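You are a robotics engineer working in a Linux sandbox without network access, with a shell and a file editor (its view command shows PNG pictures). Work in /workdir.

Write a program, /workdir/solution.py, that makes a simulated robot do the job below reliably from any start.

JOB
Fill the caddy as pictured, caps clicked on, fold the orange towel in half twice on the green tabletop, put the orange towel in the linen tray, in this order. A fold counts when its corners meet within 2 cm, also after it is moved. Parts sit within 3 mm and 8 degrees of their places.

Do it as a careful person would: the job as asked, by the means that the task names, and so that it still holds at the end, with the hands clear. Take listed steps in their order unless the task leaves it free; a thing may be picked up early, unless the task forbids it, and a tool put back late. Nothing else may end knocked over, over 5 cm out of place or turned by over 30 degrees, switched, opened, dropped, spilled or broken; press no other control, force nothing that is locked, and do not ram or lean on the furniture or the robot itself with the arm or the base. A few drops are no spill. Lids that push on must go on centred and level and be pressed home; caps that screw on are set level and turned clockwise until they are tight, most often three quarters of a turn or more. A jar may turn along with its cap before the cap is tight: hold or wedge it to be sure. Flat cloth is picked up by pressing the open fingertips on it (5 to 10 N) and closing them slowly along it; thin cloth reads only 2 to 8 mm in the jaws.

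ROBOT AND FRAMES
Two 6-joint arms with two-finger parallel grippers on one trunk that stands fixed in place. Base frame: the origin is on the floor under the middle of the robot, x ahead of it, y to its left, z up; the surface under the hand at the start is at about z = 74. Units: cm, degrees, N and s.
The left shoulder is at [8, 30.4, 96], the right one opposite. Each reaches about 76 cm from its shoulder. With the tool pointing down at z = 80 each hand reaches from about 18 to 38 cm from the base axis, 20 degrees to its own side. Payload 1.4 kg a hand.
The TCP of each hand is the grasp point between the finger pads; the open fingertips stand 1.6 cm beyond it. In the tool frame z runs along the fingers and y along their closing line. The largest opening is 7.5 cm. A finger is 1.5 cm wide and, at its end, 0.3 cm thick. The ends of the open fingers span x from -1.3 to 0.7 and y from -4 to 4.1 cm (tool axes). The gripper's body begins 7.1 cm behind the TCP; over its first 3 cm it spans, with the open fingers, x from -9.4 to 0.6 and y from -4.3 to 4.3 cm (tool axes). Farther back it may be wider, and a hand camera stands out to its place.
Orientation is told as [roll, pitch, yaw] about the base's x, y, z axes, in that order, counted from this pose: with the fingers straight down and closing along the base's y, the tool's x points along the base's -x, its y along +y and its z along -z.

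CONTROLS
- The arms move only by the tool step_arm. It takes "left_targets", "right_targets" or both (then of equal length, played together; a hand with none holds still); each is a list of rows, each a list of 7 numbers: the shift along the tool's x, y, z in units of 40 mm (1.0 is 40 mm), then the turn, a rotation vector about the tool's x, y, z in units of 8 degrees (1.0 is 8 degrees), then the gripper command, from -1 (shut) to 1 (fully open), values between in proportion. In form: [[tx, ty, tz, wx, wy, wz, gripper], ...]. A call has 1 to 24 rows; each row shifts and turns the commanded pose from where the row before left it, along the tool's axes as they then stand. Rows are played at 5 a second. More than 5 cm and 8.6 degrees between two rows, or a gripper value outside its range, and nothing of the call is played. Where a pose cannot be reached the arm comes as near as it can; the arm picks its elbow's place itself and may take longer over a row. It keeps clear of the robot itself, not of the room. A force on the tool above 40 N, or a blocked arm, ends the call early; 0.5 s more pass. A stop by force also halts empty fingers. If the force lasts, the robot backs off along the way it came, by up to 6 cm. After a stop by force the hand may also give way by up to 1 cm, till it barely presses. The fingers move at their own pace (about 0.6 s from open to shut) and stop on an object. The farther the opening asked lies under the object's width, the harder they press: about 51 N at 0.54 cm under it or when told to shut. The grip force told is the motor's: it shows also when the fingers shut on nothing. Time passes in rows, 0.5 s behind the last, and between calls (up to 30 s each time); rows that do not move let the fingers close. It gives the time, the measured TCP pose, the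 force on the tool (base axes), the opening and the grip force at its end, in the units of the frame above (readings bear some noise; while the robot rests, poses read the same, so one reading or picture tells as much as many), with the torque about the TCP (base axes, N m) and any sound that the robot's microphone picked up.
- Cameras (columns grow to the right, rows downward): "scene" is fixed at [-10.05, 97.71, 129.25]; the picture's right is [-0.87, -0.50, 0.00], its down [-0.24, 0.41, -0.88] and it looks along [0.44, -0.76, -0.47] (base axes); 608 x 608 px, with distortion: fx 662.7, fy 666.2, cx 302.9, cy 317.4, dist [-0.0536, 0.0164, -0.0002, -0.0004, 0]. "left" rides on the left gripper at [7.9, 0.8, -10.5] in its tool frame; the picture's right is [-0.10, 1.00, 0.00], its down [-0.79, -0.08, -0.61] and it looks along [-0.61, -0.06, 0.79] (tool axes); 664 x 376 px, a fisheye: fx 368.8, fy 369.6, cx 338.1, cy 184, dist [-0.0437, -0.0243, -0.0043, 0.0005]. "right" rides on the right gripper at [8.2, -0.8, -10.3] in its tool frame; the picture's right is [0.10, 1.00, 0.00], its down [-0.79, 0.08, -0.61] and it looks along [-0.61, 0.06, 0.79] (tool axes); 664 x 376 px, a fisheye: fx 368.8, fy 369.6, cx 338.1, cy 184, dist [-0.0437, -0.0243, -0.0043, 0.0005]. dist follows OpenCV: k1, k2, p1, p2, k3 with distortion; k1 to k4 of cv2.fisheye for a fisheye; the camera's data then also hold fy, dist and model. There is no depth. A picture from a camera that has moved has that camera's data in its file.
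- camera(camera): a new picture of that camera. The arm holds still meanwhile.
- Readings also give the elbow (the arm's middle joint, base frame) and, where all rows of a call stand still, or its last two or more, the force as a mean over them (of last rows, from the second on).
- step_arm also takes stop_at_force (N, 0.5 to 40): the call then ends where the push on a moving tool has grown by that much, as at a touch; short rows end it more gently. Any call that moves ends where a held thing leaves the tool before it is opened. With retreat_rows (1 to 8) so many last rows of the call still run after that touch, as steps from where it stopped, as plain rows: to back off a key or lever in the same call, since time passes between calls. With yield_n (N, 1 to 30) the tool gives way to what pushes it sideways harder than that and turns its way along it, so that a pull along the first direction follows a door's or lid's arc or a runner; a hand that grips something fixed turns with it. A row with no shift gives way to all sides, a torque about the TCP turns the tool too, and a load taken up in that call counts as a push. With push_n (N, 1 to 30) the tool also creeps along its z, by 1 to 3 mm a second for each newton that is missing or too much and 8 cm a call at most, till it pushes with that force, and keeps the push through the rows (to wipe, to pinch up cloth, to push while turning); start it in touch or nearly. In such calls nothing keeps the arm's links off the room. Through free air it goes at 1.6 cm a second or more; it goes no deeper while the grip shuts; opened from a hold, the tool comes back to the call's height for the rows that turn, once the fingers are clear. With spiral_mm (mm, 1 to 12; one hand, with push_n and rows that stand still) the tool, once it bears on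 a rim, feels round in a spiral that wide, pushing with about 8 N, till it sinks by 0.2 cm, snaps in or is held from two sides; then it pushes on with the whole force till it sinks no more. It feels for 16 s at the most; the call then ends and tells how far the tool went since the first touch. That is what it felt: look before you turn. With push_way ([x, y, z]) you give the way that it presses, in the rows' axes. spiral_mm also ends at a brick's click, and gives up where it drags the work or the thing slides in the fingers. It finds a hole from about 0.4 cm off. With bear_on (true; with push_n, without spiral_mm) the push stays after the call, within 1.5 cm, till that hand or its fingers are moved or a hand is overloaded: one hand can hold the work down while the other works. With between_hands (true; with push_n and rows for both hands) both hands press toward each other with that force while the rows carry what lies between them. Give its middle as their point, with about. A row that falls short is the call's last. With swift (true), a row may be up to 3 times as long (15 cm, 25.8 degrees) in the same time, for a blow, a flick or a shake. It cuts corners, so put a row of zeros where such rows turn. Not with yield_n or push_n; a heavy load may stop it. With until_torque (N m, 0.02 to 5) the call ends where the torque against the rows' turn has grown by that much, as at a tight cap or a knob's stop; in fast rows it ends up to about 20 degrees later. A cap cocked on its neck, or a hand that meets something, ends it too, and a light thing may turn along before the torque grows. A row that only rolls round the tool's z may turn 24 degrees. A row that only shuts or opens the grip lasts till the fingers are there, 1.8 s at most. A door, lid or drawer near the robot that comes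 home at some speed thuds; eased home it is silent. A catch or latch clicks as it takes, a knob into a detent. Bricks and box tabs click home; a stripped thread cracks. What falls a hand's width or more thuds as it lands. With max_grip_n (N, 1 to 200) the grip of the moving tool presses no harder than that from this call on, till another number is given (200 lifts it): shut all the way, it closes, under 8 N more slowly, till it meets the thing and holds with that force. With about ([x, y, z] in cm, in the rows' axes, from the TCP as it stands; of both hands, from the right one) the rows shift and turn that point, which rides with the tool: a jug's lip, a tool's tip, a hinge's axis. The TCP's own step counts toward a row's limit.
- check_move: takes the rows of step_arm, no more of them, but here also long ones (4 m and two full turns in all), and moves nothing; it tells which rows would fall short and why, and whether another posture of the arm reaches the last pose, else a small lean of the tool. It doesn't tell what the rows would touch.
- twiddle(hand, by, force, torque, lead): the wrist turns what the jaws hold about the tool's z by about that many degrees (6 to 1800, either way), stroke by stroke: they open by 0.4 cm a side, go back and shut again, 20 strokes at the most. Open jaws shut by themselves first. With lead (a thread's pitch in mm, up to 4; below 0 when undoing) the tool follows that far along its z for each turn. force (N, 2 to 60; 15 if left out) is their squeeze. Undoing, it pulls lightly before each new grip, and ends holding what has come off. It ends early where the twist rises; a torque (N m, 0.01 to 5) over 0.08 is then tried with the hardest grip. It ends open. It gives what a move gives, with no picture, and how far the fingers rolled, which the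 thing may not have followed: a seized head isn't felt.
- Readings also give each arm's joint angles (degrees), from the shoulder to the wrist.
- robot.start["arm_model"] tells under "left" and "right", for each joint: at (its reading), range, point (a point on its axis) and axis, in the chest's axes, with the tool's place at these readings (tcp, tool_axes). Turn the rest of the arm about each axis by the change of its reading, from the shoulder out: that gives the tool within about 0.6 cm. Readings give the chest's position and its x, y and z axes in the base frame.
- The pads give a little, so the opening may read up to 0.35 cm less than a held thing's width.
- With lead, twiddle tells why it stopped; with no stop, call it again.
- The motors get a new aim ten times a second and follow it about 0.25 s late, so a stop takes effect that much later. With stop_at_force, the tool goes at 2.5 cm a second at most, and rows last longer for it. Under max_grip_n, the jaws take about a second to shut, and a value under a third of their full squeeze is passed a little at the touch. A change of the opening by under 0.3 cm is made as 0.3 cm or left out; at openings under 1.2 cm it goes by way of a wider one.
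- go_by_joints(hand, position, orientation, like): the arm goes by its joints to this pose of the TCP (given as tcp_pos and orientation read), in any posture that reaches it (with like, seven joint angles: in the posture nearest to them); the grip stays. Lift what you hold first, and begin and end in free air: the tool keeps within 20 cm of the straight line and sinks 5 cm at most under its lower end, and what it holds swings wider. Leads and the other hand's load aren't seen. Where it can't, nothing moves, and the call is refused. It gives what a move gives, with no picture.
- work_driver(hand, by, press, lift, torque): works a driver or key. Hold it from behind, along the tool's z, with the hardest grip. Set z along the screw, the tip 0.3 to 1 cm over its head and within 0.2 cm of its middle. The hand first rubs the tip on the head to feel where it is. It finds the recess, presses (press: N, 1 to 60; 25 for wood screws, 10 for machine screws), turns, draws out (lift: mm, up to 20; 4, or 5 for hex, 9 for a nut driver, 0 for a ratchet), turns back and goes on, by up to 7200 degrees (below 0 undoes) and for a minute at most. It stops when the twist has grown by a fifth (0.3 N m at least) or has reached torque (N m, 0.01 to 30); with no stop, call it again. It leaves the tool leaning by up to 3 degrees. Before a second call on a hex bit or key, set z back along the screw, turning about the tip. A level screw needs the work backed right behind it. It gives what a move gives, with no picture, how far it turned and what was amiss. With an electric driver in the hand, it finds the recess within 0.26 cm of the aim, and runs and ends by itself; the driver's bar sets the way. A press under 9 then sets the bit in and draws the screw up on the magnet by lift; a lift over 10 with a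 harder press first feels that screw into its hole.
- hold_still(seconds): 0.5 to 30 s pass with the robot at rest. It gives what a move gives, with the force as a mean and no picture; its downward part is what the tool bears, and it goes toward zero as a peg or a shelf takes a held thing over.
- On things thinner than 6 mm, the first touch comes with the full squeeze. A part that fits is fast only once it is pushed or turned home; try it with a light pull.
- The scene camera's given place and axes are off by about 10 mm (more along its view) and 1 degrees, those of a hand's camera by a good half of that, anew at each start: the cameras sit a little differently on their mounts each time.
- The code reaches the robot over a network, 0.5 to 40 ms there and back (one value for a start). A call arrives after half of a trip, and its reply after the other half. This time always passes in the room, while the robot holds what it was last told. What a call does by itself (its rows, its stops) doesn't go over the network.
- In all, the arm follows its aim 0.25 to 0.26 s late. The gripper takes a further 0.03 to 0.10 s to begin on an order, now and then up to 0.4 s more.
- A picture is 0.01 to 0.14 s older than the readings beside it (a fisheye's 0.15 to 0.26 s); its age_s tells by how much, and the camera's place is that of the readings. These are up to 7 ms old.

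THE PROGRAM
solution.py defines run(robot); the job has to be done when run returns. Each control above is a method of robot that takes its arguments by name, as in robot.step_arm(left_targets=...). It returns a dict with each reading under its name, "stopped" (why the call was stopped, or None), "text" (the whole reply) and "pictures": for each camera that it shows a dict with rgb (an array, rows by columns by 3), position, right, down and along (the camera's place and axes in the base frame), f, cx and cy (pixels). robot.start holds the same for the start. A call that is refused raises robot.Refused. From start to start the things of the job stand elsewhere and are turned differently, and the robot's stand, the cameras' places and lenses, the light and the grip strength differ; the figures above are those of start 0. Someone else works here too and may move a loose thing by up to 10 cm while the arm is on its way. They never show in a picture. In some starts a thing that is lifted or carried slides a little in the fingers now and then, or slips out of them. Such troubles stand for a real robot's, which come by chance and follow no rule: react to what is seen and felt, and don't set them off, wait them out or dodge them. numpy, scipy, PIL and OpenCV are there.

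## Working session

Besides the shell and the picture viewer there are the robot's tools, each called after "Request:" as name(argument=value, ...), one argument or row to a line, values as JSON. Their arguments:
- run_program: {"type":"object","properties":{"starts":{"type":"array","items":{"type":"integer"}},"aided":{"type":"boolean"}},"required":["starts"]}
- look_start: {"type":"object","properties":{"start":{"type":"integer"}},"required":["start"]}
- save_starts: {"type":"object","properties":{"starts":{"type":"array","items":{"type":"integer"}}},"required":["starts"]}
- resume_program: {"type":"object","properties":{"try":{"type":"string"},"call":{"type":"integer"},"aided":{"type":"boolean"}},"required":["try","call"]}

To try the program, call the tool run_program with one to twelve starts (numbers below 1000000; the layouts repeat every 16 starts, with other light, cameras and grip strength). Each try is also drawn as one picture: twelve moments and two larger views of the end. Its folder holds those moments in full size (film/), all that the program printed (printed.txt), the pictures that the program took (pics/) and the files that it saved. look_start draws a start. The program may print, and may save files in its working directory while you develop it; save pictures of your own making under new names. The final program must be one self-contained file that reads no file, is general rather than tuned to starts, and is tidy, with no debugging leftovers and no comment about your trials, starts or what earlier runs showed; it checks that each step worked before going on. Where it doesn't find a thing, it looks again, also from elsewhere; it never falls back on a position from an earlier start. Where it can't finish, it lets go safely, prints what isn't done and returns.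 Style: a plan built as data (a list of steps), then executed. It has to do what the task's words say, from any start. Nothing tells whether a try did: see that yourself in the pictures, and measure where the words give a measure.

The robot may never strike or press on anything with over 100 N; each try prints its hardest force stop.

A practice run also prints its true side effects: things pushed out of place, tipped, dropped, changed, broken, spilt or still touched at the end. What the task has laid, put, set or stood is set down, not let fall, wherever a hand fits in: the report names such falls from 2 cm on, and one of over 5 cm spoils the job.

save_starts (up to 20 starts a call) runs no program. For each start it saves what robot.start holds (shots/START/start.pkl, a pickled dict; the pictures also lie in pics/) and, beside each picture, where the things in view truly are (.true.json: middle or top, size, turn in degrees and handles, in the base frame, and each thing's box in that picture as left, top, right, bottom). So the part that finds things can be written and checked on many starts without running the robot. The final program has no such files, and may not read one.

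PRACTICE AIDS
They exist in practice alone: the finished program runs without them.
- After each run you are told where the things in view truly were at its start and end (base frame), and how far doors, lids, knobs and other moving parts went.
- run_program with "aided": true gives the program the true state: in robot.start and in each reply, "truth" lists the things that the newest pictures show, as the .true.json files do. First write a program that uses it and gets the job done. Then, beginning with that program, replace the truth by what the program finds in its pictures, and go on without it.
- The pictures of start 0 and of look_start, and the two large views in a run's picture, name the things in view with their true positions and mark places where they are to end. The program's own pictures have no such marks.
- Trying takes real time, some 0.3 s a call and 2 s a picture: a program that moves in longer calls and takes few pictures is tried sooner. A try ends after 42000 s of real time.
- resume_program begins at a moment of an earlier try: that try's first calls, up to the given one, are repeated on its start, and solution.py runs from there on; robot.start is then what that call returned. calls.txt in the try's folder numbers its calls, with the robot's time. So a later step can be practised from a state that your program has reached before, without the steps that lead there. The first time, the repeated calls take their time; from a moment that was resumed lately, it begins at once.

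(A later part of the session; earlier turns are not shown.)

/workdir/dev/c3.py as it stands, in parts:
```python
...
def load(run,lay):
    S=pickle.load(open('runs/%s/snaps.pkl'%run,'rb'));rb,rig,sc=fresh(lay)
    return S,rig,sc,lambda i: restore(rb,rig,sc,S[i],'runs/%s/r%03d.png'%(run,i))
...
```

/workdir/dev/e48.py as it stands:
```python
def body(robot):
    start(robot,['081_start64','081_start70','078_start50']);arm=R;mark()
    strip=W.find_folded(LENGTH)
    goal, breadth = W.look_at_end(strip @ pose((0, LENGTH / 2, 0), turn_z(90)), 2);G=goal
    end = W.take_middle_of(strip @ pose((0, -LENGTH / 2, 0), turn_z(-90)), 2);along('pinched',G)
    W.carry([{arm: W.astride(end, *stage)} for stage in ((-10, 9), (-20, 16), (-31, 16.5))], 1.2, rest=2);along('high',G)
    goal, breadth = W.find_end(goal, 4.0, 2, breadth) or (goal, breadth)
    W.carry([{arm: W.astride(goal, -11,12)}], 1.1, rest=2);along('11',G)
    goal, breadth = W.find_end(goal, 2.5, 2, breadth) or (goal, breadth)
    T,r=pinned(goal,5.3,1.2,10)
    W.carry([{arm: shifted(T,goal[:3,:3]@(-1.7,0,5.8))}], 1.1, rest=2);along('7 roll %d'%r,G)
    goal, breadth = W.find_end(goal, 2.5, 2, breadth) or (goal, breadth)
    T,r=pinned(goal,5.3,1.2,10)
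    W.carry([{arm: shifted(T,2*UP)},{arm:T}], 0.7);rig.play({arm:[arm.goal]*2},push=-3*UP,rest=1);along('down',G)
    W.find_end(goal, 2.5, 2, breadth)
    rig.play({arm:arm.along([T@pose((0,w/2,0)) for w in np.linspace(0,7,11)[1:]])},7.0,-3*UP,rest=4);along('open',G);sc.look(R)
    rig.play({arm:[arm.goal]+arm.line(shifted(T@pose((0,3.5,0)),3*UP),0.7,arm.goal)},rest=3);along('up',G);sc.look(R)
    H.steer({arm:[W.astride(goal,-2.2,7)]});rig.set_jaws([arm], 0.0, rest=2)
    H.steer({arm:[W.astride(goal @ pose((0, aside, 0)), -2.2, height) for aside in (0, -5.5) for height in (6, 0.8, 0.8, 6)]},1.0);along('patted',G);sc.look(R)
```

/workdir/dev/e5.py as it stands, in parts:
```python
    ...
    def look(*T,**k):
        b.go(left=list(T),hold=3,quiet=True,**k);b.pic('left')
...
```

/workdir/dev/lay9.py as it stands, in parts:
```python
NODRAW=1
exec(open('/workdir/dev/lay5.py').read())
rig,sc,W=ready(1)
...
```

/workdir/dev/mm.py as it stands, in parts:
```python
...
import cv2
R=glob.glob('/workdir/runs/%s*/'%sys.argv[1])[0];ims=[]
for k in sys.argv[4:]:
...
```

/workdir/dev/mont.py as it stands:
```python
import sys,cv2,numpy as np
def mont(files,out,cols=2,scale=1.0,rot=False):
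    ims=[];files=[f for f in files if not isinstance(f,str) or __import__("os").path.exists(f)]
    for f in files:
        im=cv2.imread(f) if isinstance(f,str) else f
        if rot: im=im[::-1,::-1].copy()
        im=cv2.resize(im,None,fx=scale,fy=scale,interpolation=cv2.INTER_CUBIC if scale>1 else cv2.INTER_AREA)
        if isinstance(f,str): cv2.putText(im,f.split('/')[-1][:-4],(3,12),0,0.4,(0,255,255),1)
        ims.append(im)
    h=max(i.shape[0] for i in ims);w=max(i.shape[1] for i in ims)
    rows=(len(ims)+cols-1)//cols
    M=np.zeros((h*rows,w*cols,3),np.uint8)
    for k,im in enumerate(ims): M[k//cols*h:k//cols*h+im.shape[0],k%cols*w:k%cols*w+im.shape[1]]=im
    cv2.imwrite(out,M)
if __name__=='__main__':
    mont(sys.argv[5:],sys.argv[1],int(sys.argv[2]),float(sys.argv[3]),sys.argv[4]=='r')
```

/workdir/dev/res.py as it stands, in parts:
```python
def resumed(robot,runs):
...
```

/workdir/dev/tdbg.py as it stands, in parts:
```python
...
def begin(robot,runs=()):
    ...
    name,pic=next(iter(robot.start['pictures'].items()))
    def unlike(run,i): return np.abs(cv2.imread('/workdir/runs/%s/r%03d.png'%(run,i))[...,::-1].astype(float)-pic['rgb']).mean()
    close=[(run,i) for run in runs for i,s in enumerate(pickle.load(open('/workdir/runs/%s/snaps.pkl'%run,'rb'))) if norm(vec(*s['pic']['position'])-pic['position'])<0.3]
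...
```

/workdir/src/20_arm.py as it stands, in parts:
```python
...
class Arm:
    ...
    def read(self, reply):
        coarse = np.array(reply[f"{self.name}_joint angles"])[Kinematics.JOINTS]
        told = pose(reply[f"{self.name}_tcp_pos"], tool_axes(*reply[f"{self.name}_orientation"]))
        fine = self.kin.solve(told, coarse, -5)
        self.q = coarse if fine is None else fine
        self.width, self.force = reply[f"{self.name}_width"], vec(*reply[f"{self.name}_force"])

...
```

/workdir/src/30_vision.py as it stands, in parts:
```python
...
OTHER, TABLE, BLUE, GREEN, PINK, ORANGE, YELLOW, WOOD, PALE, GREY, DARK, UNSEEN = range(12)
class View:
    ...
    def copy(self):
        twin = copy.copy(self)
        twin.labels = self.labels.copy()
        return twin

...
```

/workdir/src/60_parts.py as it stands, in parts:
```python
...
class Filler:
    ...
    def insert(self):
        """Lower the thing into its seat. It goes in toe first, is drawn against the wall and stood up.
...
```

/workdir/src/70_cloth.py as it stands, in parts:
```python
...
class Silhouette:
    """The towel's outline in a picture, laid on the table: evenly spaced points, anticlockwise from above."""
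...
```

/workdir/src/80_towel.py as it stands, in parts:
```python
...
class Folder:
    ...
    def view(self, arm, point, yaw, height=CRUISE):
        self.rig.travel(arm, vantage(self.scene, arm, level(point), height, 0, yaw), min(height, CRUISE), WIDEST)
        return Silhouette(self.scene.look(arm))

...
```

View /workdir/v/m.png

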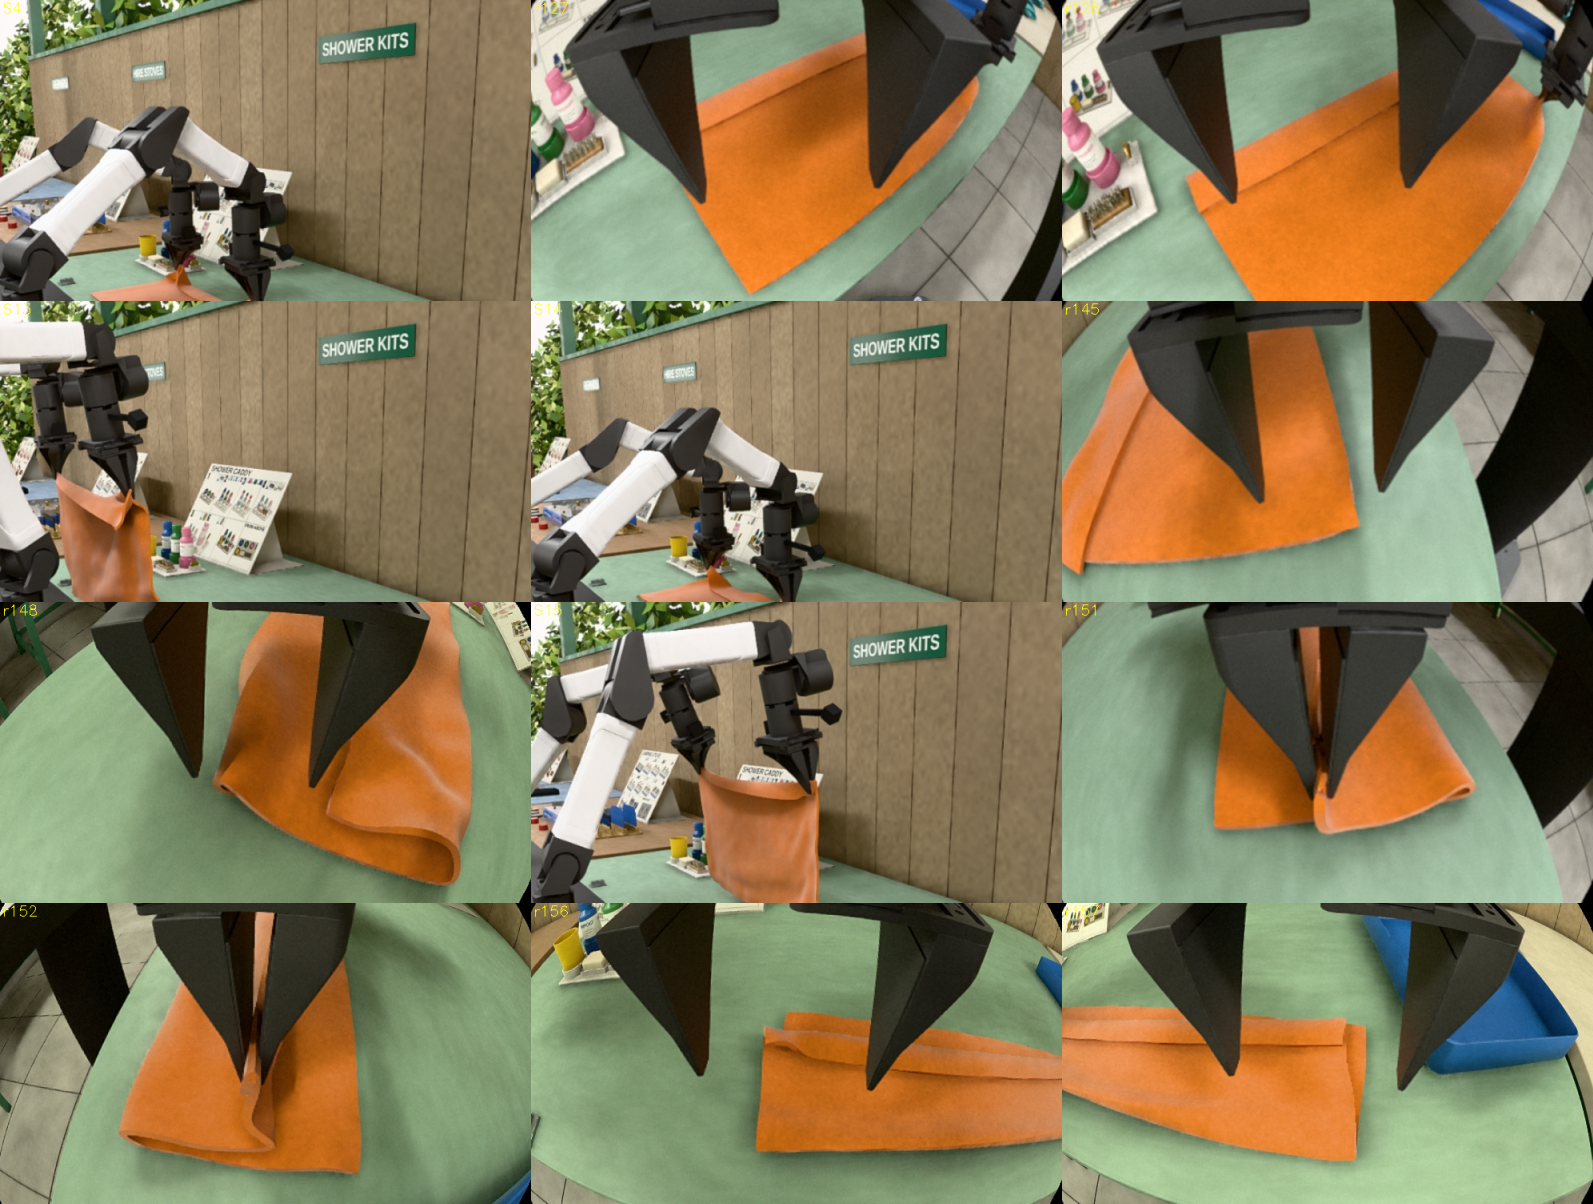

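```bash
cd /workdir && cat dev/res.py dev/dbg.py; sed -n 1,140p src/30_vision.py; grep -n "def " src/40_scene.py src/50_reach.py; grep -h " end \[" runs/087_start68/log.txt runs/081*/log.txt runs/078*/log.txt runs/085*/log.txt | sed 's/array//g;s/  */ /g'
```

```text
def resumed(robot,runs):
    class F: start=pickle.load(open('/workdir/shots/0/start.pkl','rb'))
    rig=Rig(F);sc=Scene(rig);rig.robot=robot
    name,pic=next(iter((robot.start.get('pictures') or {0:{'position':0}}).items()))
    allsn=[(norm(vec(*s['pic']['position'])-pic['position']),run,i,s) for run,i in runs for s in [pickle.load(open('/workdir/runs/%s/snaps.pkl'%run,'rb'))[i]]]
    d,run,i,snap=min(allsn,key=lambda e:e[0]);note('resumed',run,i,d)
    n=len(snap['mean']);sc.mean[:n]=snap['mean'];sc.cov[:n,:n]=snap['cov']
    for a in rig.arms: vars(a).update(copy.deepcopy(snap['arms'][a.name]))
    for n,(h,o,pl,se) in snap['things'].items():
        t=sc.things[n];t.holder=None if h is None else sc.things.get(h) or getattr(rig,h);t.offset=o;t.placed=pl;t.seated=se
    if 'bare' in snap: sc.bare=np.unpackbits(snap['bare'])[:sc.bare.size].reshape(sc.bare.shape)>0
    return rig,sc,snap
import time,pickle
np.set_printoptions(suppress=True,linewidth=250,precision=2)
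NAMES={'caddy':'shower caddy','blue bottle':'shampoo bottle','green bottle':'shower gel bottle','pink bottle':'conditioner bottle','mug':'tooth mug','blue cap':'blue bottle cap','green cap':'green bottle cap','pink cap':'pink bottle cap','soap':'guest soap','brush':'small nail brush','coin holder':'token holder','coin':'shower coin'}
TRUTH={};SNAPS=[];KEYS=set()
_print=print;LOG=open('log.txt','w')
def note(*a): _print('  [%d]'%(len(SNAPS)-1),*a,file=LOG,flush=True)
def print(*a): note('##',*a);_print(' '.join(map(str,a))[:150])
def snapshot(sc):
    return dict(bare=np.packbits(sc.bare),mean=sc.mean.copy(),cov=sc.cov.copy(),arms={a.name:{k:copy.deepcopy(v) for k,v in vars(a).items() if k not in('errors','index','kin')} for a in sc.rig.arms},
        things={n:(t.holder.name if t.holder else None,t.offset,t.placed,t.seated) for n,t in sc.things.items()})
_look=Scene.look
def _look2(self,arm):
    rb=self.rig.robot;snap=snapshot(self);snap['arm']=arm.name
    class P:
        def camera(s,camera):
            p=rb.camera(camera=camera);snap['truth']=p.get('truth',[]);snap['pic']={k:v for k,v in p['pictures'][camera].items() if k!='rgb'};return p
    self.rig.robot=P()
    try: v=_look(self,arm)
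    finally: self.rig.robot=rb
    for t in snap['truth']: TRUTH[t['name']]=t
    v.number=len(SNAPS);SNAPS.append(snap);cv2.imwrite('r%03d.png'%v.number,v.rgb[...,::-1].astype(np.uint8));return v
Scene.look=_look2
_update=Scene.update
def _update2(self,view,wanted=None):
    seen=_update(self,view,wanted)
    im=np.ascontiguousarray(view.rgb[...,::-1].astype(np.uint8))
    for t in self.things.values():
        if t.found:
            for x in outline(view,t.shape,t.pose(),self.around(view,t))[1]: cv2.circle(im,tuple(np.rint(x*16).astype(int)),10,(0,0,255) if t in seen else (255,255,0),-1,cv2.LINE_AA,4)
    cv2.imwrite('o%03d.jpg'%view.number,im[::-1,::-1])
    return seen
Scene.update=_update2
_take=Rig.take
def _take2(self,reply):
    new=[k for k in reply if not k.startswith(('left','right','chest')) and k not in('stopped','text','t','pictures','truth','stops so far')]
    if new: note('REPLY t',reply.get('t'),{k:reply[k] for k in new})
    _take(self,reply)
Rig.take=_take2
def tru(n): return np.array(TRUTH[NAMES[n]]['centre']) if NAMES[n] in TRUTH else np.zeros(3)
def dump(): pickle.dump(SNAPS,open('snaps.pkl','wb'))
# ---------------------------------------------------------------- pictures

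OTHER, TABLE, BLUE, GREEN, PINK, ORANGE, YELLOW, WOOD, PALE, GREY, DARK, UNSEEN = range(12)


class View:
    """A picture with its lens, its pose in the base frame and a colour label for each pixel."""

    def __init__(self, picture):
        self.rgb = np.asarray(picture["rgb"], np.float32)
        self.height, self.width = self.rgb.shape[:2]
        self.focal = vec(picture["f"], picture["fy"])
        self.centre = vec(picture["cx"], picture["cy"])
        self.dist = np.array(picture["dist"], float)
        self.fisheye = picture["model"] == "fisheye"
        self.pose = camera_pose(picture)
        self.labels = self.label_colours()

    def label_colours(self):
        """Colours are judged against the tabletop's, which takes out exposure and colour cast."""
        level = np.log(cv2.GaussianBlur(self.rgb, (0, 0), 0.7) + 8)
        red, blue, bright = level[..., 0] - level[..., 1], level[..., 2] - level[..., 1], level.max(axis=2)
        table = (red < -0.07) & (red > -0.45) & (blue < -0.03) & (blue > -0.45) & (bright > 4.2)
        usual = (-0.16, -0.21, 5.0)
        if table.sum() > 4000:
            usual = [np.median(channel[table]) for channel in (red, blue, bright)]
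        red, blue, bright = red - usual[0], blue - usual[1], bright - usual[2]
        shade = np.minimum(bright, 0)
        labels = np.full(red.shape, OTHER, np.uint8)
        neutral = (red > 0.08) & (red < 0.42) & (blue > -0.16) & (blue < 0.42)
        labels[neutral] = GREY
        labels[neutral & (bright > -0.3)] = PALE
        labels[(bright < -0.55) & (red > -0.05) & (red < 0.5) & (blue > -0.25)] = DARK
        labels[(red < 0.085) & (blue < 0.13) & (blue > -0.6)] = TABLE
        labels[(red > 0.15) & (blue < -0.2)] = WOOD
        labels[(bright < -1.05) | ((bright < -0.7) & (red > 0.085))] = DARK
        labels[(red > 0.1) & (red < 0.62) & (blue < -0.6 + 0.3 * shade)] = YELLOW
        labels[(red > 0.56 - 0.15 * shade) & (blue < 0.08)] = ORANGE
        labels[(red > 0.42 - 0.1 * shade) & (blue > 0.13)] = PINK
        labels[(red < 0.1) & (blue - 0.25 * red > 0.42)] = BLUE
        labels[(red < -0.1) & (blue < -0.1) & (red + blue < -0.42 + 0.65 * shade)] = GREEN
        self.creamy, self.ruddy = bright - 3 * blue, red
        return labels

    def copy(self):
        twin = copy.copy(self)
        twin.labels = self.labels.copy()
        return twin

    @property
    def eye(self):
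        return self.pose[:3, 3]

    def project(self, points):
        """Pixels of base-frame points; those behind or far beside the camera land outside the picture."""
        local = (np.asarray(points, float) - self.eye) @ self.pose[:3, :3]
        radius = np.maximum(np.hypot(local[..., 0], local[..., 1]), 1e-9)
        angle = np.arctan2(radius, local[..., 2])
        k = self.dist
        if self.fisheye:
            a = angle * angle
            spread = np.where(angle < 1.15, angle * (1 + a * (k[0] + a * (k[1] + a * (k[2] + a * k[3])))), 2 * angle)
        else:
            a = np.tan(np.minimum(angle, 1.0)) ** 2
            spread = np.sqrt(a) * (1 + a * (k[0] + a * k[1]))
        return self.centre + self.focal * local[..., :2] * (spread / radius)[..., None]

    def rays(self, pixels):
        flat = (np.asarray(pixels, float) - self.centre) / self.focal
        spread = np.maximum(np.linalg.norm(flat, axis=-1), 1e-9)
        k, guess = self.dist, spread
        for _ in range(12):
            a = guess * guess
            grown = 1 + a * (k[0] + a * (k[1] + (a * (k[2] + a * k[3]) if self.fisheye else 0)))
            guess = np.minimum(spread / grown, 1.25)
        angle = guess if self.fisheye else np.arctan(guess)
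        local = np.concatenate([flat * (np.sin(angle) / spread)[..., None], np.cos(angle)[..., None]], axis=-1)
        return local @ self.pose[:3, :3].T

    def on_level(self, pixels, z):
        rays = self.rays(pixels)
        return self.eye + rays * ((z - self.eye[2]) / np.minimum(rays[..., 2], -1e-3))[..., None]

    def inside(self, pixels, border=0):
        u, v = pixels[..., 0], pixels[..., 1]
        within_lens = np.linalg.norm((pixels - self.centre) / self.focal, axis=-1) < 0.93
        return (u >= border) & (v >= border) & (u <= self.width - 1 - border) & (v <= self.height - 1 - border) & within_lens

    def labels_at(self, pixels):
        u = np.clip(np.rint(pixels[..., 0]), 0, self.width - 1).astype(int)
        v = np.clip(np.rint(pixels[..., 1]), 0, self.height - 1).astype(int)
        return np.where(self.inside(pixels), self.labels[v, u], UNSEEN)

    def cover(self, shape, T, grow=0):
        """The pixels that a shape takes up."""
        mask = np.zeros((self.height, self.width), np.uint8)
        for piece in shape:
            pixels = self.project(apply(T, piece.points))
            if self.inside(pixels, -30).any():
                cv2.fillConvexPoly(mask, cv2.convexHull(np.rint(pixels).astype(np.int32)), 1)
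        kernel = np.ones((2 * abs(grow) + 1,) * 2, np.uint8)
        return (cv2.dilate if grow > 0 else cv2.erode)(mask, kernel) > 0

    def facing(self, solids):
        """The pixels whose rays meet large solids that stand in the base frame."""
        grid = np.stack(np.meshgrid(np.arange(2, self.width, 4), np.arange(2, self.height, 4)), axis=-1)
        met = np.any([np.isfinite(solid.entry(self.eye, self.rays(grid).reshape(-1, 3))) for solid in solids], axis=0)
        return cv2.resize(met.reshape(grid.shape[:2]).astype(np.uint8), (self.width, self.height)) > 0

    def showing(self, colours, labels=None):
        return (colours >> (self.labels if labels is None else labels).astype(int)) & 1 > 0

    def sample(self, image, pixels):
        pixels = pixels.astype(np.float32)
        return cv2.remap(image, pixels[..., 0], pixels[..., 1], cv2.INTER_LINEAR, borderMode=cv2.BORDER_REPLICATE)

    def find_edges(self, pixels, normals, colours, reach, against_dark):
        """Along each normal, how far off the nearest place lies where the wanted colour ends (nan: none)."""
        offsets = np.arange(-reach - 4, reach + 4.01, 0.5)
        lines = pixels[:, None] + offsets[None, :, None] * normals[:, None]
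        labels = self.labels_at(lines)
        own = self.showing(colours[:, None], labels).astype(int)
        unknown = (labels == UNSEEN) | ((labels == DARK) & (own == 0) & (not against_dark))
        middle = np.arange(8, len(offsets) - 8)
        before = sum(own[:, middle - k] for k in (0, 1, 3, 5))
        after = sum(own[:, middle + k] | unknown[:, middle + k] for k in (3, 5, 7))
        ends = (before == 4) & (own[:, middle + 1] == 0) & (after == 0)
        nearest = middle[np.argmin(np.where(ends, np.abs(offsets[middle]), 1e3), axis=1)]
        window = np.arange(-6, 7)
        profile = self.sample(self.rgb, lines)[np.arange(len(pixels))[:, None], nearest[:, None] + window]
        change = profile[:, -2:].mean(axis=1) - profile[:, :2].mean(axis=1)
        slope = np.einsum("nkc,nc->nk", profile[:, 2:] - profile[:, :-2], unit(change))
        weight = np.maximum(slope - 0.4 * slope.max(axis=1, keepdims=True), 0)
        found = offsets[nearest] + 0.5 * (weight @ window[1:-1]) / np.maximum(weight.sum(axis=1), 1e-6)
        found[~ends.any(axis=1) | (np.linalg.norm(change, axis=1) < 12)] = np.nan
        return found, ~unknown[:, len(offsets) // 2 + np.arange(-6, 7, 3)].any(axis=1)


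# ---------------------------------------------------------------- shapes and their outlines

src/40_scene.py:8:    def __init__(self, rig):
src/40_scene.py:20:    def look(self, arm):
src/40_scene.py:40:    def room(self, without=None):
src/40_scene.py:49:        def inside(points):
src/40_scene.py:54:    def held_by(self, arm):
src/40_scene.py:57:    def rates(self, view, where, index):
src/40_scene.py:66:    def correct(self, view, H, spread, step, information):
src/40_scene.py:74:    def measure_fingers(self, view, fingers):
src/40_scene.py:82:    def spread_of(self, view, thing):
src/40_scene.py:93:    def around(self, view, thing):
src/40_scene.py:100:    def forget(self, thing, spot, shift=3.0, turn=15.0):
src/40_scene.py:106:    def measure(self, view, thing, start=None, share=0.6):
src/40_scene.py:129:    def find(self, view, thing, roam=0.0):
src/40_scene.py:156:    def in_plain_sight(self, view, thing):
src/40_scene.py:168:    def candidates(self, view, thing, centre, reach):
src/40_scene.py:183:    def may_lie_at(self, spot):
src/40_scene.py:188:    def update(self, view, wanted=None):
src/40_scene.py:206:    def mask(self, view, thing):
src/40_scene.py:216:    def glance(self):
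src/40_scene.py:226:    def shows_table(self, view, thing):
src/40_scene.py:231:    def refit(self, view, thing, about, prior):
src/40_scene.py:251:    def measure_held(self, view, thing):
src/40_scene.py:261:    def measure_seated(self, view, thing):
src/50_reach.py:7:def finger_points(opening):
src/50_reach.py:18:def clearance(scene, T, opening, between=()):
src/50_reach.py:35:def bulk(arm, q):
src/50_reach.py:43:def apart(arm, T, other, q=None):
src/50_reach.py:52:def facing(arm, point):
src/50_reach.py:57:def in_line_of_sight(scene, eye, point):
src/50_reach.py:66:def vantage(scene, arm, point, height, pitch=-5.0, yaw=None):
src/50_reach.py:94:def comfort(gap):
src/50_reach.py:98:def choose_hold(scene, arm, thing, grip, base, seat, ways_in, shunned=()):
src/50_reach.py:106:    def best(at, turn, roll, pitch, opening, tried=()):
src/50_reach.py:123:    def cheapest(entries):
src/50_reach.py:126:    def taken(turns, width, roll, pitches):
src/50_reach.py:148:def free_spots(scene, thing):
 [153 c598] end [39.03 11.5 ] [(60, ([0.63, 0.96, 1.05])), (35, ([13.73, 14.02, 14.19])), (33, ([-1.16, -1.07, -1.04]))]
 [154 c600] end [ 38.19 -37.99] [(65, ([0.8 , 0.83, 0.91])), (34, ([15.18, 15.34, 15.48])), (33, ([-0.09, 0.04, 0.22]))]
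 [155 c608] end [37.97 12.48] [(61, ([-1.55, -1.17, -1.03])), (34, ([14.84, 14.89, 14.95])), (34, ([-0.26, -0.21, -0.14]))]
 [156 c610] end [37.74 11.31] [(61, ([-0.29, 0.06, 0.22])), (34, ([14.91, 14.99, 15.05])), (34, ([-0.19, -0.1 , -0.04]))]
 [160 c632] end [ 39. -13.88] [(93, ([0.2 , 0.35, 0.44])), (34, ([14.92, 14.99, 15.09])), (34, ([-0.76, -0.74, -0.71]))]
 [157 c585] end [43.37 20.75] [(60, ([1.39, 1.68, 1.73])), (26, ([14.89, 14.94, 15.05])), (30, ([-0.53, -0.5 , -0.47]))]
 [158 c587] end [ 42.89 -28.75] [(60, ([0.37, 0.39, 0.44])), (34, ([15.12, 15.48, 15.54])), (34, ([-0.31, -0.21, -0.12]))]
 [159 c595] end [42.88 22.44] [(61, ([-1.46, -1.17, -1.03])), (33, ([15.89, 15.97, 16.03])), (33, ([0.45, 0.53, 0.58]))]
 [160 c597] end [43.4 21.26] [(61, ([-0.19, 0.09, 0.2 ])), (33, ([15.37, 15.52, 15.67])), (33, ([-0.07, 0.08, 0.23]))]
 [164 c619] end [45.5 -1.38] [(72, ([-0.05, 0.19, 0.36])), (35, ([14.34, 14.67, 15.25])), (5, ([-2.12, -2.11, -2.09]))]
 [167 c628] end [45.12 -1.51] [(93, ([-0.12, 0.08, 0.17])), (35, ([14.43, 14.85, 15.44]))]
 [170 c637] end [45.5 -1.38] [(77, ([-0.09, 0.19, 0.27])), (35, ([14.3 , 14.62, 15.16])), (2, ([-2.08, -2.07, -2.07]))]
 [173 c646] end [45.5 -1.38] [(60, ([-0.09, 0.1 , 0.31])), (35, ([14.23, 14.62, 15.17])), (2, ([-2.08, -2.07, -2.07]))]
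 [176 c655] end [45.11 -1.49] [(93, ([-0.1 , 0.07, 0.17])), (35, ([14.37, 14.86, 15.38])), (3, ([-1.94, -1.92, -1.91]))]
 [151 c517] end [40.32 7.1 ] [(61, ([-0.23, -0.16, -0.08])), (34, ([14.41, 14.58, 14.68])), (34, ([-0.49, -0.36, -0.3 ]))]
 [152 c519] end [ 36.15 -42.22] [(60, ([1.02, 1.06, 1.07])), (34, ([14.87, 15.04, 15.25])), (33, ([-0.24, -0.22, -0.2 ]))]
 [153 c527] end [39.94 6.97] [(61, ([-1.15, -1. , -0.95])), (34, ([14.77, 14.86, 14.93])), (34, ([-0.17, -0.08, -0.01]))]
 [154 c529] end [39.78 5.98] [(61, ([-0.07, 0.02, 0.08])), (34, ([14.8 , 14.92, 15.04])), (34, ([-0.14, -0.02, 0.1 ]))]
 [158 c551] end [ 39.5 -17.38] [(60, ([0.57, 0.84, 1.16])), (34, ([14.82, 14.89, 15.41])), (34, ([-1.12, -1.02, -0.93]))]
 [8 c515] end [34.42 16.12] [(61, ([0.3 , 0.42, 0.54])), (34, ([14.76, 15. , 15.16])), (33, ([-0.29, -0.25, -0.22]))]
 [9 c517] end [ 43.08 -32.62] [(70, ([-0.13, 0.04, 0.17])), (34, ([14.77, 14.87, 14.98])), (34, ([-0.17, -0.12, -0.1 ]))]
 [10 c525] end [34.1 16.49] [(61, ([-1.13, -1.11, -1. ])), (33, ([14.92, 15.05, 15.09])), (33, ([-0.32, -0.2 , -0.15]))]
 [11 c527] end [34.1 15.36] [(61, ([-0.09, -0.06, 0.07])), (31, ([15.15, 15.37, 15.44])), (31, ([-0.1 , 0.13, 0.2 ]))]
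 [15 c546] end [39.98 -9.04] [(77, ([-0. , 0.19, 0.34])), (34, ([15.15, 15.2 , 15.25])), (34, ([-0.89, -0.8 , -0.73]))]
 [6 c513] end [34.2 16.76] [(61, ([0.2 , 0.45, 0.62])), (34, ([14.73, 14.94, 15.07])), (34, ([-0.22, -0.09, -0.04]))]
 [7 c515] end [ 43.01 -31.95] [(66, ([0.38, 0.49, 0.6 ])), (35, ([14.59, 14.72, 14.85])), (34, ([-0.09, -0.03, 0.02]))]
 [8 c523] end [34.04 17.19] [(61, ([-1.32, -1.19, -1.06])), (34, ([14.5 , 14.56, 14.62])), (34, ([-0.53, -0.47, -0.42]))]
 [9 c525] end [33.79 15.94] [(60, ([-0.29, -0.12, 0.07])), (34, ([15.05, 15.2 , 15.24])), (34, ([0.01, 0.16, 0.21]))]
 [13 c547] end [40. -9.23] [(101, ([-0.07, 0.31, 0.41])), (34, ([15.08, 15.12, 15.16])), (34, ([-0.79, -0.66, -0.59]))]
```

```bash
cd /workdir && sed -n 1,56p src/40_scene.py; ls dev | tr '\n' ' '; grep -ln "snaps.pkl" dev/*.py
```

```text
# ---------------------------------------------------------------- where things are

class Scene:
    """A Kalman filter over both arms' errors and the spots of the things on the table, and a map of the bare table."""

    MAP = lattice((0, 90), (-80, 80), (TABLE_Z, TABLE_Z), 1.0).reshape(161, 91, 3)

    def __init__(self, rig):
        self.rig, self.things = rig, job_things()
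        self.caddy, self.tray = self.things["caddy"], self.things["tray"]
        self.bare, size = np.zeros(self.MAP.shape[:2], bool), len(Arm.ERRORS)
        self.mean = np.r_[Arm.ERRORS, Arm.ERRORS, np.zeros(3 * len(self.things))]
        self.cov = np.diag(np.r_[Arm.SPREADS, Arm.SPREADS, np.ones(3 * len(self.things))] ** 2)
        for i, arm in enumerate(rig.arms):
            arm.index, arm.errors = np.arange(size) + i * size, self.mean[i * size:(i + 1) * size]
        for i, thing in enumerate(self.things.values()):
            first = 2 * size + 3 * i
            thing.index, thing.spot = np.arange(3) + first, self.mean[first:first + 3]

    def look(self, arm):
        """A new picture from a hand's camera, with that hand's fingers masked."""
        view = View(self.rig.robot.camera(camera=arm.name)["pictures"][arm.name])
        local, kept = arm.index[15:], math.exp(-arm.travelled / 45)
        self.mean[local] *= kept
        self.cov[local] *= kept
        self.cov[:, local] *= kept
        self.cov[local, local] += (1 - kept ** 2) * Arm.SPREADS[15:] ** 2
        view.arm, view.pose, arm.travelled = arm, arm.camera(), 0.0
        fingers = finger_shape(round(max(arm.width, 0.0), 2))
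        if arm.width > 3 and not self.held_by(arm):
            self.measure_fingers(view, fingers)
        robot = view.cover(fingers, arm.pose(), 5) | view.facing(FURNITURE[:1])
        view.labels[robot & view.showing(1 << DARK | 1 << GREY)] = UNSEEN
        view.labels[view.cover(fingers, arm.pose(), 1)] = UNSEEN
        steep = np.linalg.norm(self.MAP - view.eye, axis=2) < 2 * (view.eye[2] - TABLE_Z)
        lying = all(hand.width > 3 for hand in self.rig.arms)
        self.bare |= steep & view.showing(1 << TABLE | lying << ORANGE, view.labels_at(view.project(self.MAP)))
        return view

    def room(self, without=None):
        """A function that tells how far points lie inside the bare table, with one thing thought away."""
        free = ndimage.binary_fill_holes(ndimage.binary_opening(self.bare, np.ones((5, 5))))
        gaps = ndimage.distance_transform_edt(free) - ndimage.distance_transform_edt(~free) + 0.5 - free
        for thing in self.things.values():
            if thing.found and thing.holder is None and thing is not without:
                local = apply(inverse(thing.pose()), self.MAP.reshape(-1, 3))
                gaps = np.min([gaps] + [piece.gap(local - 9 * UP).reshape(gaps.shape) for piece in thing.shape[:2]], axis=0)

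        def inside(points):
            cells = np.moveaxis(points - self.MAP[0, 0], -1, 0)[1::-1]
            return ndimage.map_coordinates(gaps, cells, order=1, mode="nearest")
        return inside

    def held_by(self, arm):
        return [thing for thing in self.things.values() if thing.holder is arm]

80_towel_v1.py 80_towel_v2.py 80_towel_v3.py LAY.pkl _run.py a1.py a10.py a11.py a12.py a13.py a14.py a15.py a16.py a17.py a18.py a19.py a2.py a20.py a21.py a22.py a23.py a24.py a3.py a4.py a5.py a6.py a7.py a8.py a9.py b.sh b1.py b2.py b3.py b4.py base0.py build.sh c1.py c2.py c3.py c4.py c5.py c6.py c7.py callno.py clean.py clean.sh d1.py d2.py d3.py dbg.py e1.py e10.py e11.py e12.py e13.py e14.py e15.py e16.py e17.py e18.py e19.py e2.py e20.py e21.py e22.py e23.py e24.py e25.py e26.py e27.py e28.py e29.py e3.py e30.py e31.py e32.py e33.py e34.py e35.py e36.py e37.py e38.py e39.py e4.py e40.py e41.py e42.py e43.py e44.py e45.py e46.py e47.py e48.py e49.py e5.py e6.py e7.py e8.py e9.py ed.py f1.py f2.py f3.py f4.py f5.py fb.sh full.py g1.py g2.py g3.py h1.py lab2.py lab3.py lab4.py lab5.py lab6.py lay.py lay2.py lay3.py lay4.py lay5.py lay6.py lay7.py lay8.py lay9.py lg.sh mc.py mm.py mont.py ms.py old_80_towel_twopass.txt reach.py res.py rig0.py rp.py sfm.py side.py sum.py t1.py tc.py tdbg.py tl.sh tw.py vt.py dev/c3.py
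dev/dbg.py
dev/res.py
dev/tc.py
dev/tdbg.py
```

```bash
cd /workdir && cat > dev/ov.py <<'P'
"""offline views from a run's snapshots"""
import glob,pickle,sys,os,re,functools
sys.path.insert(0,'/workdir/dev')
from mont import mont
for f in sorted(glob.glob('/workdir/src/*.py')): exec(open(f).read())
def note(*a): pass
np.set_printoptions(suppress=True,linewidth=200,precision=2)
exec(open('/workdir/dev/res.py').read().replace("pickle.load(open('/workdir/runs/%s/snaps.pkl'%run,'rb'))","snaps(run)"))
@functools.cache
def snaps(run): return pickle.load(open('/workdir/runs/%s/snaps.pkl'%run,'rb'))
def oldview(run,i):
    run=glob.glob('/workdir/runs/%s*'%run)[0].split('/')[-1];s=snaps(run)[i]
    class Rb:
        start={}
        def camera(camera): return {'pictures':{camera:dict(s['pic'],rgb=cv2.imread('/workdir/runs/%s/r%03d.png'%(run,i))[...,::-1])}}
    rig,sc,snap=resumed(Rb,[(run,i)]);return sc.look(getattr(rig,s['arm']))
P
cat > dev/k1.py <<'P'
exec(open('/workdir/dev/ov.py').read())
def lines(view):
    s=Silhouette(view)
    level=np.log(cv2.GaussianBlur(view.rgb[...,:2].sum(axis=2),(0,0),1.0)+8)
    dark=cv2.morphologyEx(level,cv2.MORPH_BLACKHAT,cv2.getStructuringElement(cv2.MORPH_ELLIPSE,(11,11)))
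    inner=cv2.erode(((s.mask>0)&(view.labels==ORANGE)).astype(np.uint8),np.ones((9,9),np.uint8))
    return dark*inner
ims=[]
for run,ks in (('087_start74',(156,157,160)),('087_start68',(153,154,157)),('086_start65',(159,160,163)),('086_start67',(162,163,166)),('081_start64',(157,158,161)),('081_start70',(151,152,155))):
    for k in ks:
        v=oldview(run,k);d=lines(v);im=v.rgb[...,::-1].copy();im[d>0.04]=(255,255,0);im[d>0.07]=(255,0,0);im=im.astype(np.uint8)[::-1,::-1][100:,100:600].copy();cv2.putText(im,'%s %d'%(run,k),(3,16),0,0.6,(0,255,255),1);ims.append(im)
mont(ims,'/workdir/v/m.png',3,1.0)
P
python3 dev/k1.py
```

```text
(no output)
```

View /workdir/v/m.png

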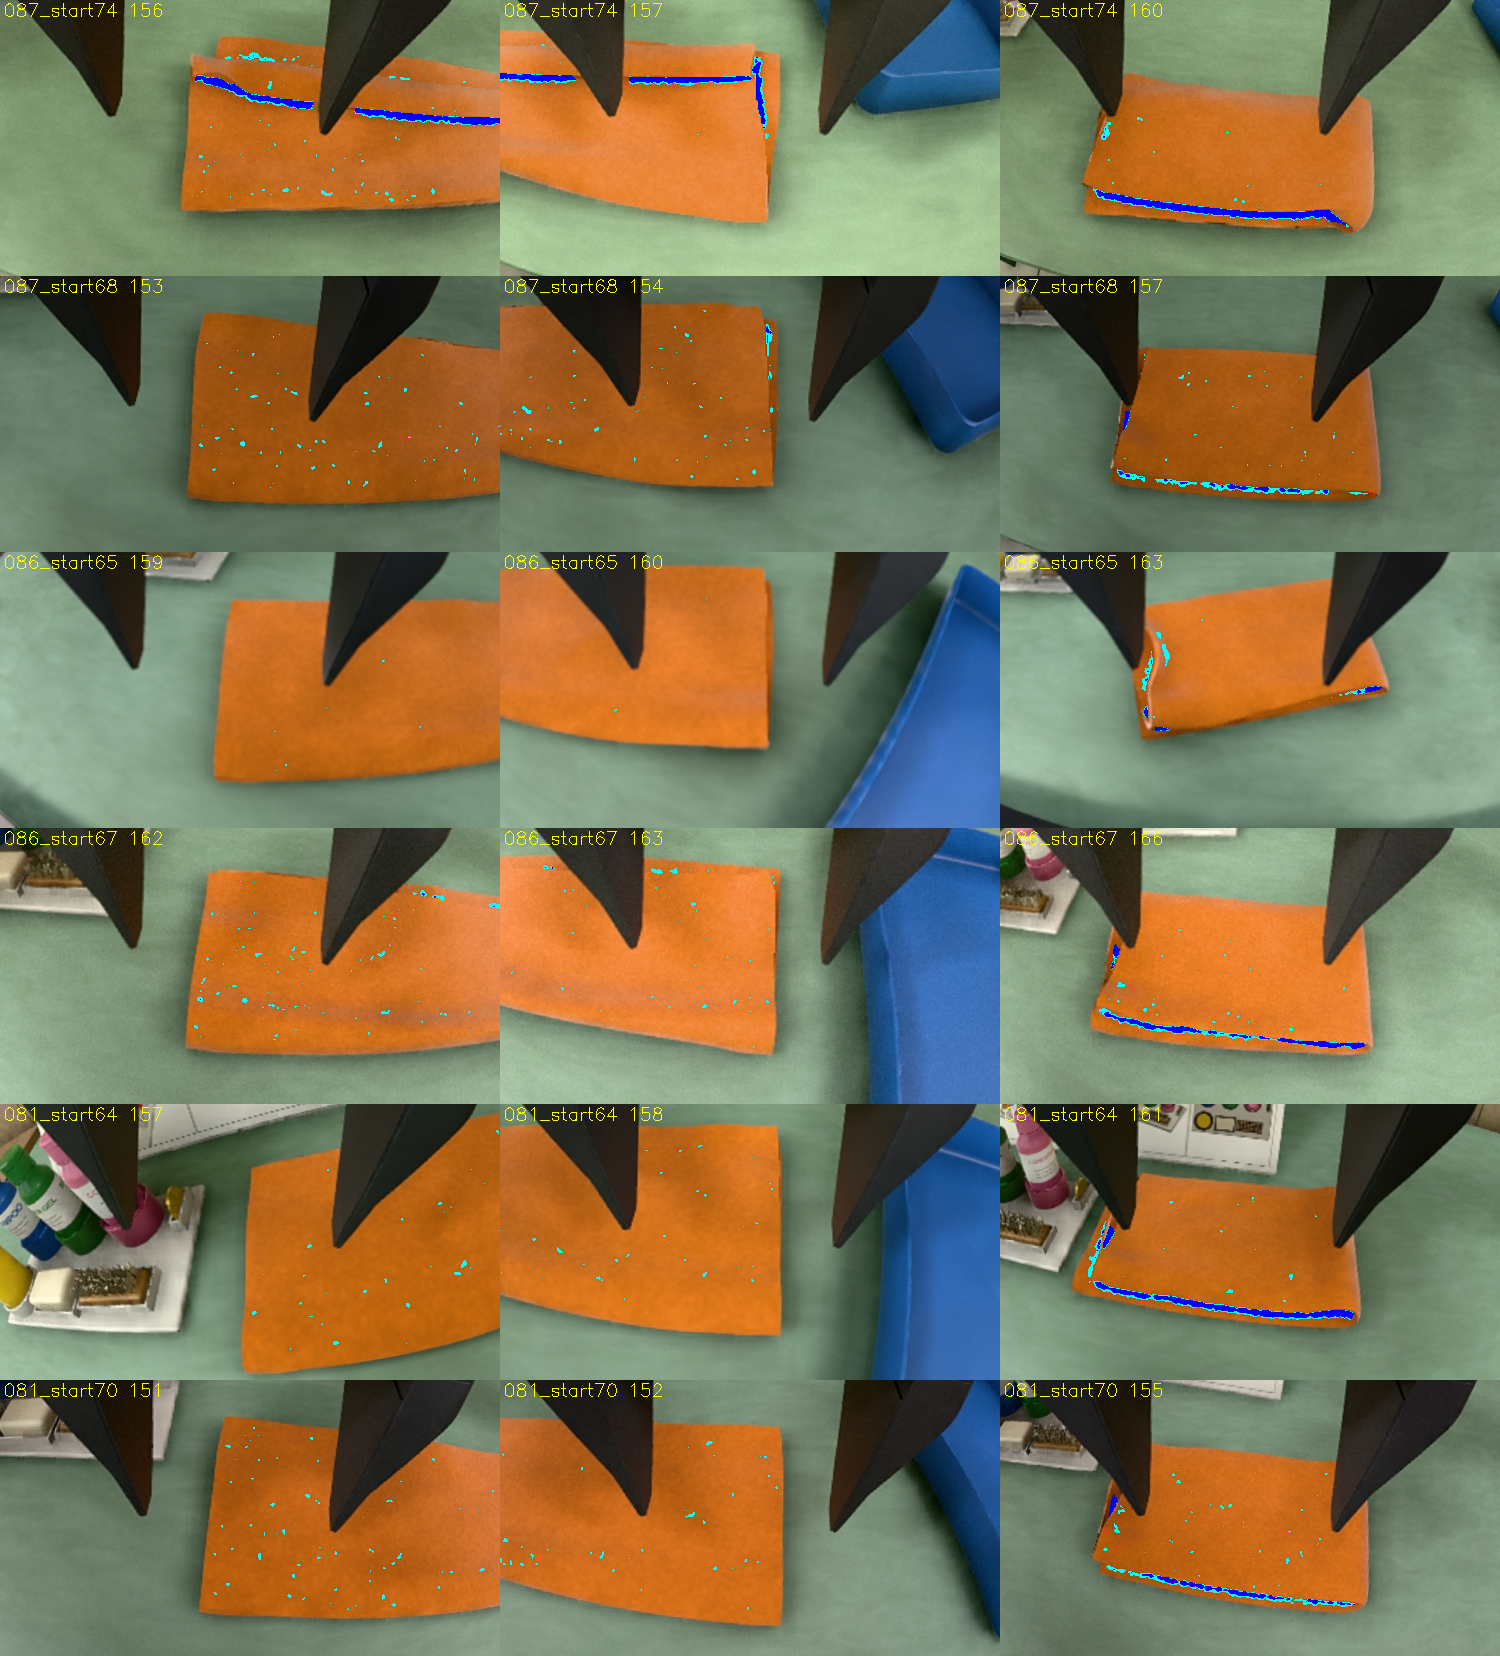

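```bash
cd /workdir && cat > dev/k2.py <<'P'
exec(open('/workdir/dev/k1.py').read().split('ims=[]')[0])
ims=[]
for run,ks in (('086_start65',(110,124,138,148)),('086_start67',(151,)),('087_start68',(118,126,133,142)),('087_start74',(123,132,142))):
    for k in ks:
        v=oldview(run,k);d=lines(v);im=v.rgb[...,::-1].copy();im[d>0.04]=(255,255,0);im[d>0.07]=(255,0,0);im=im.astype(np.uint8)[::-1,::-1].copy();cv2.putText(im,'%s %d'%(run,k),(3,16),0,0.6,(0,255,255),1);ims.append(im)
mont(ims,'/workdir/v/m.png',3,0.8)
P
python3 dev/k2.py
```

```text
(no output)
```

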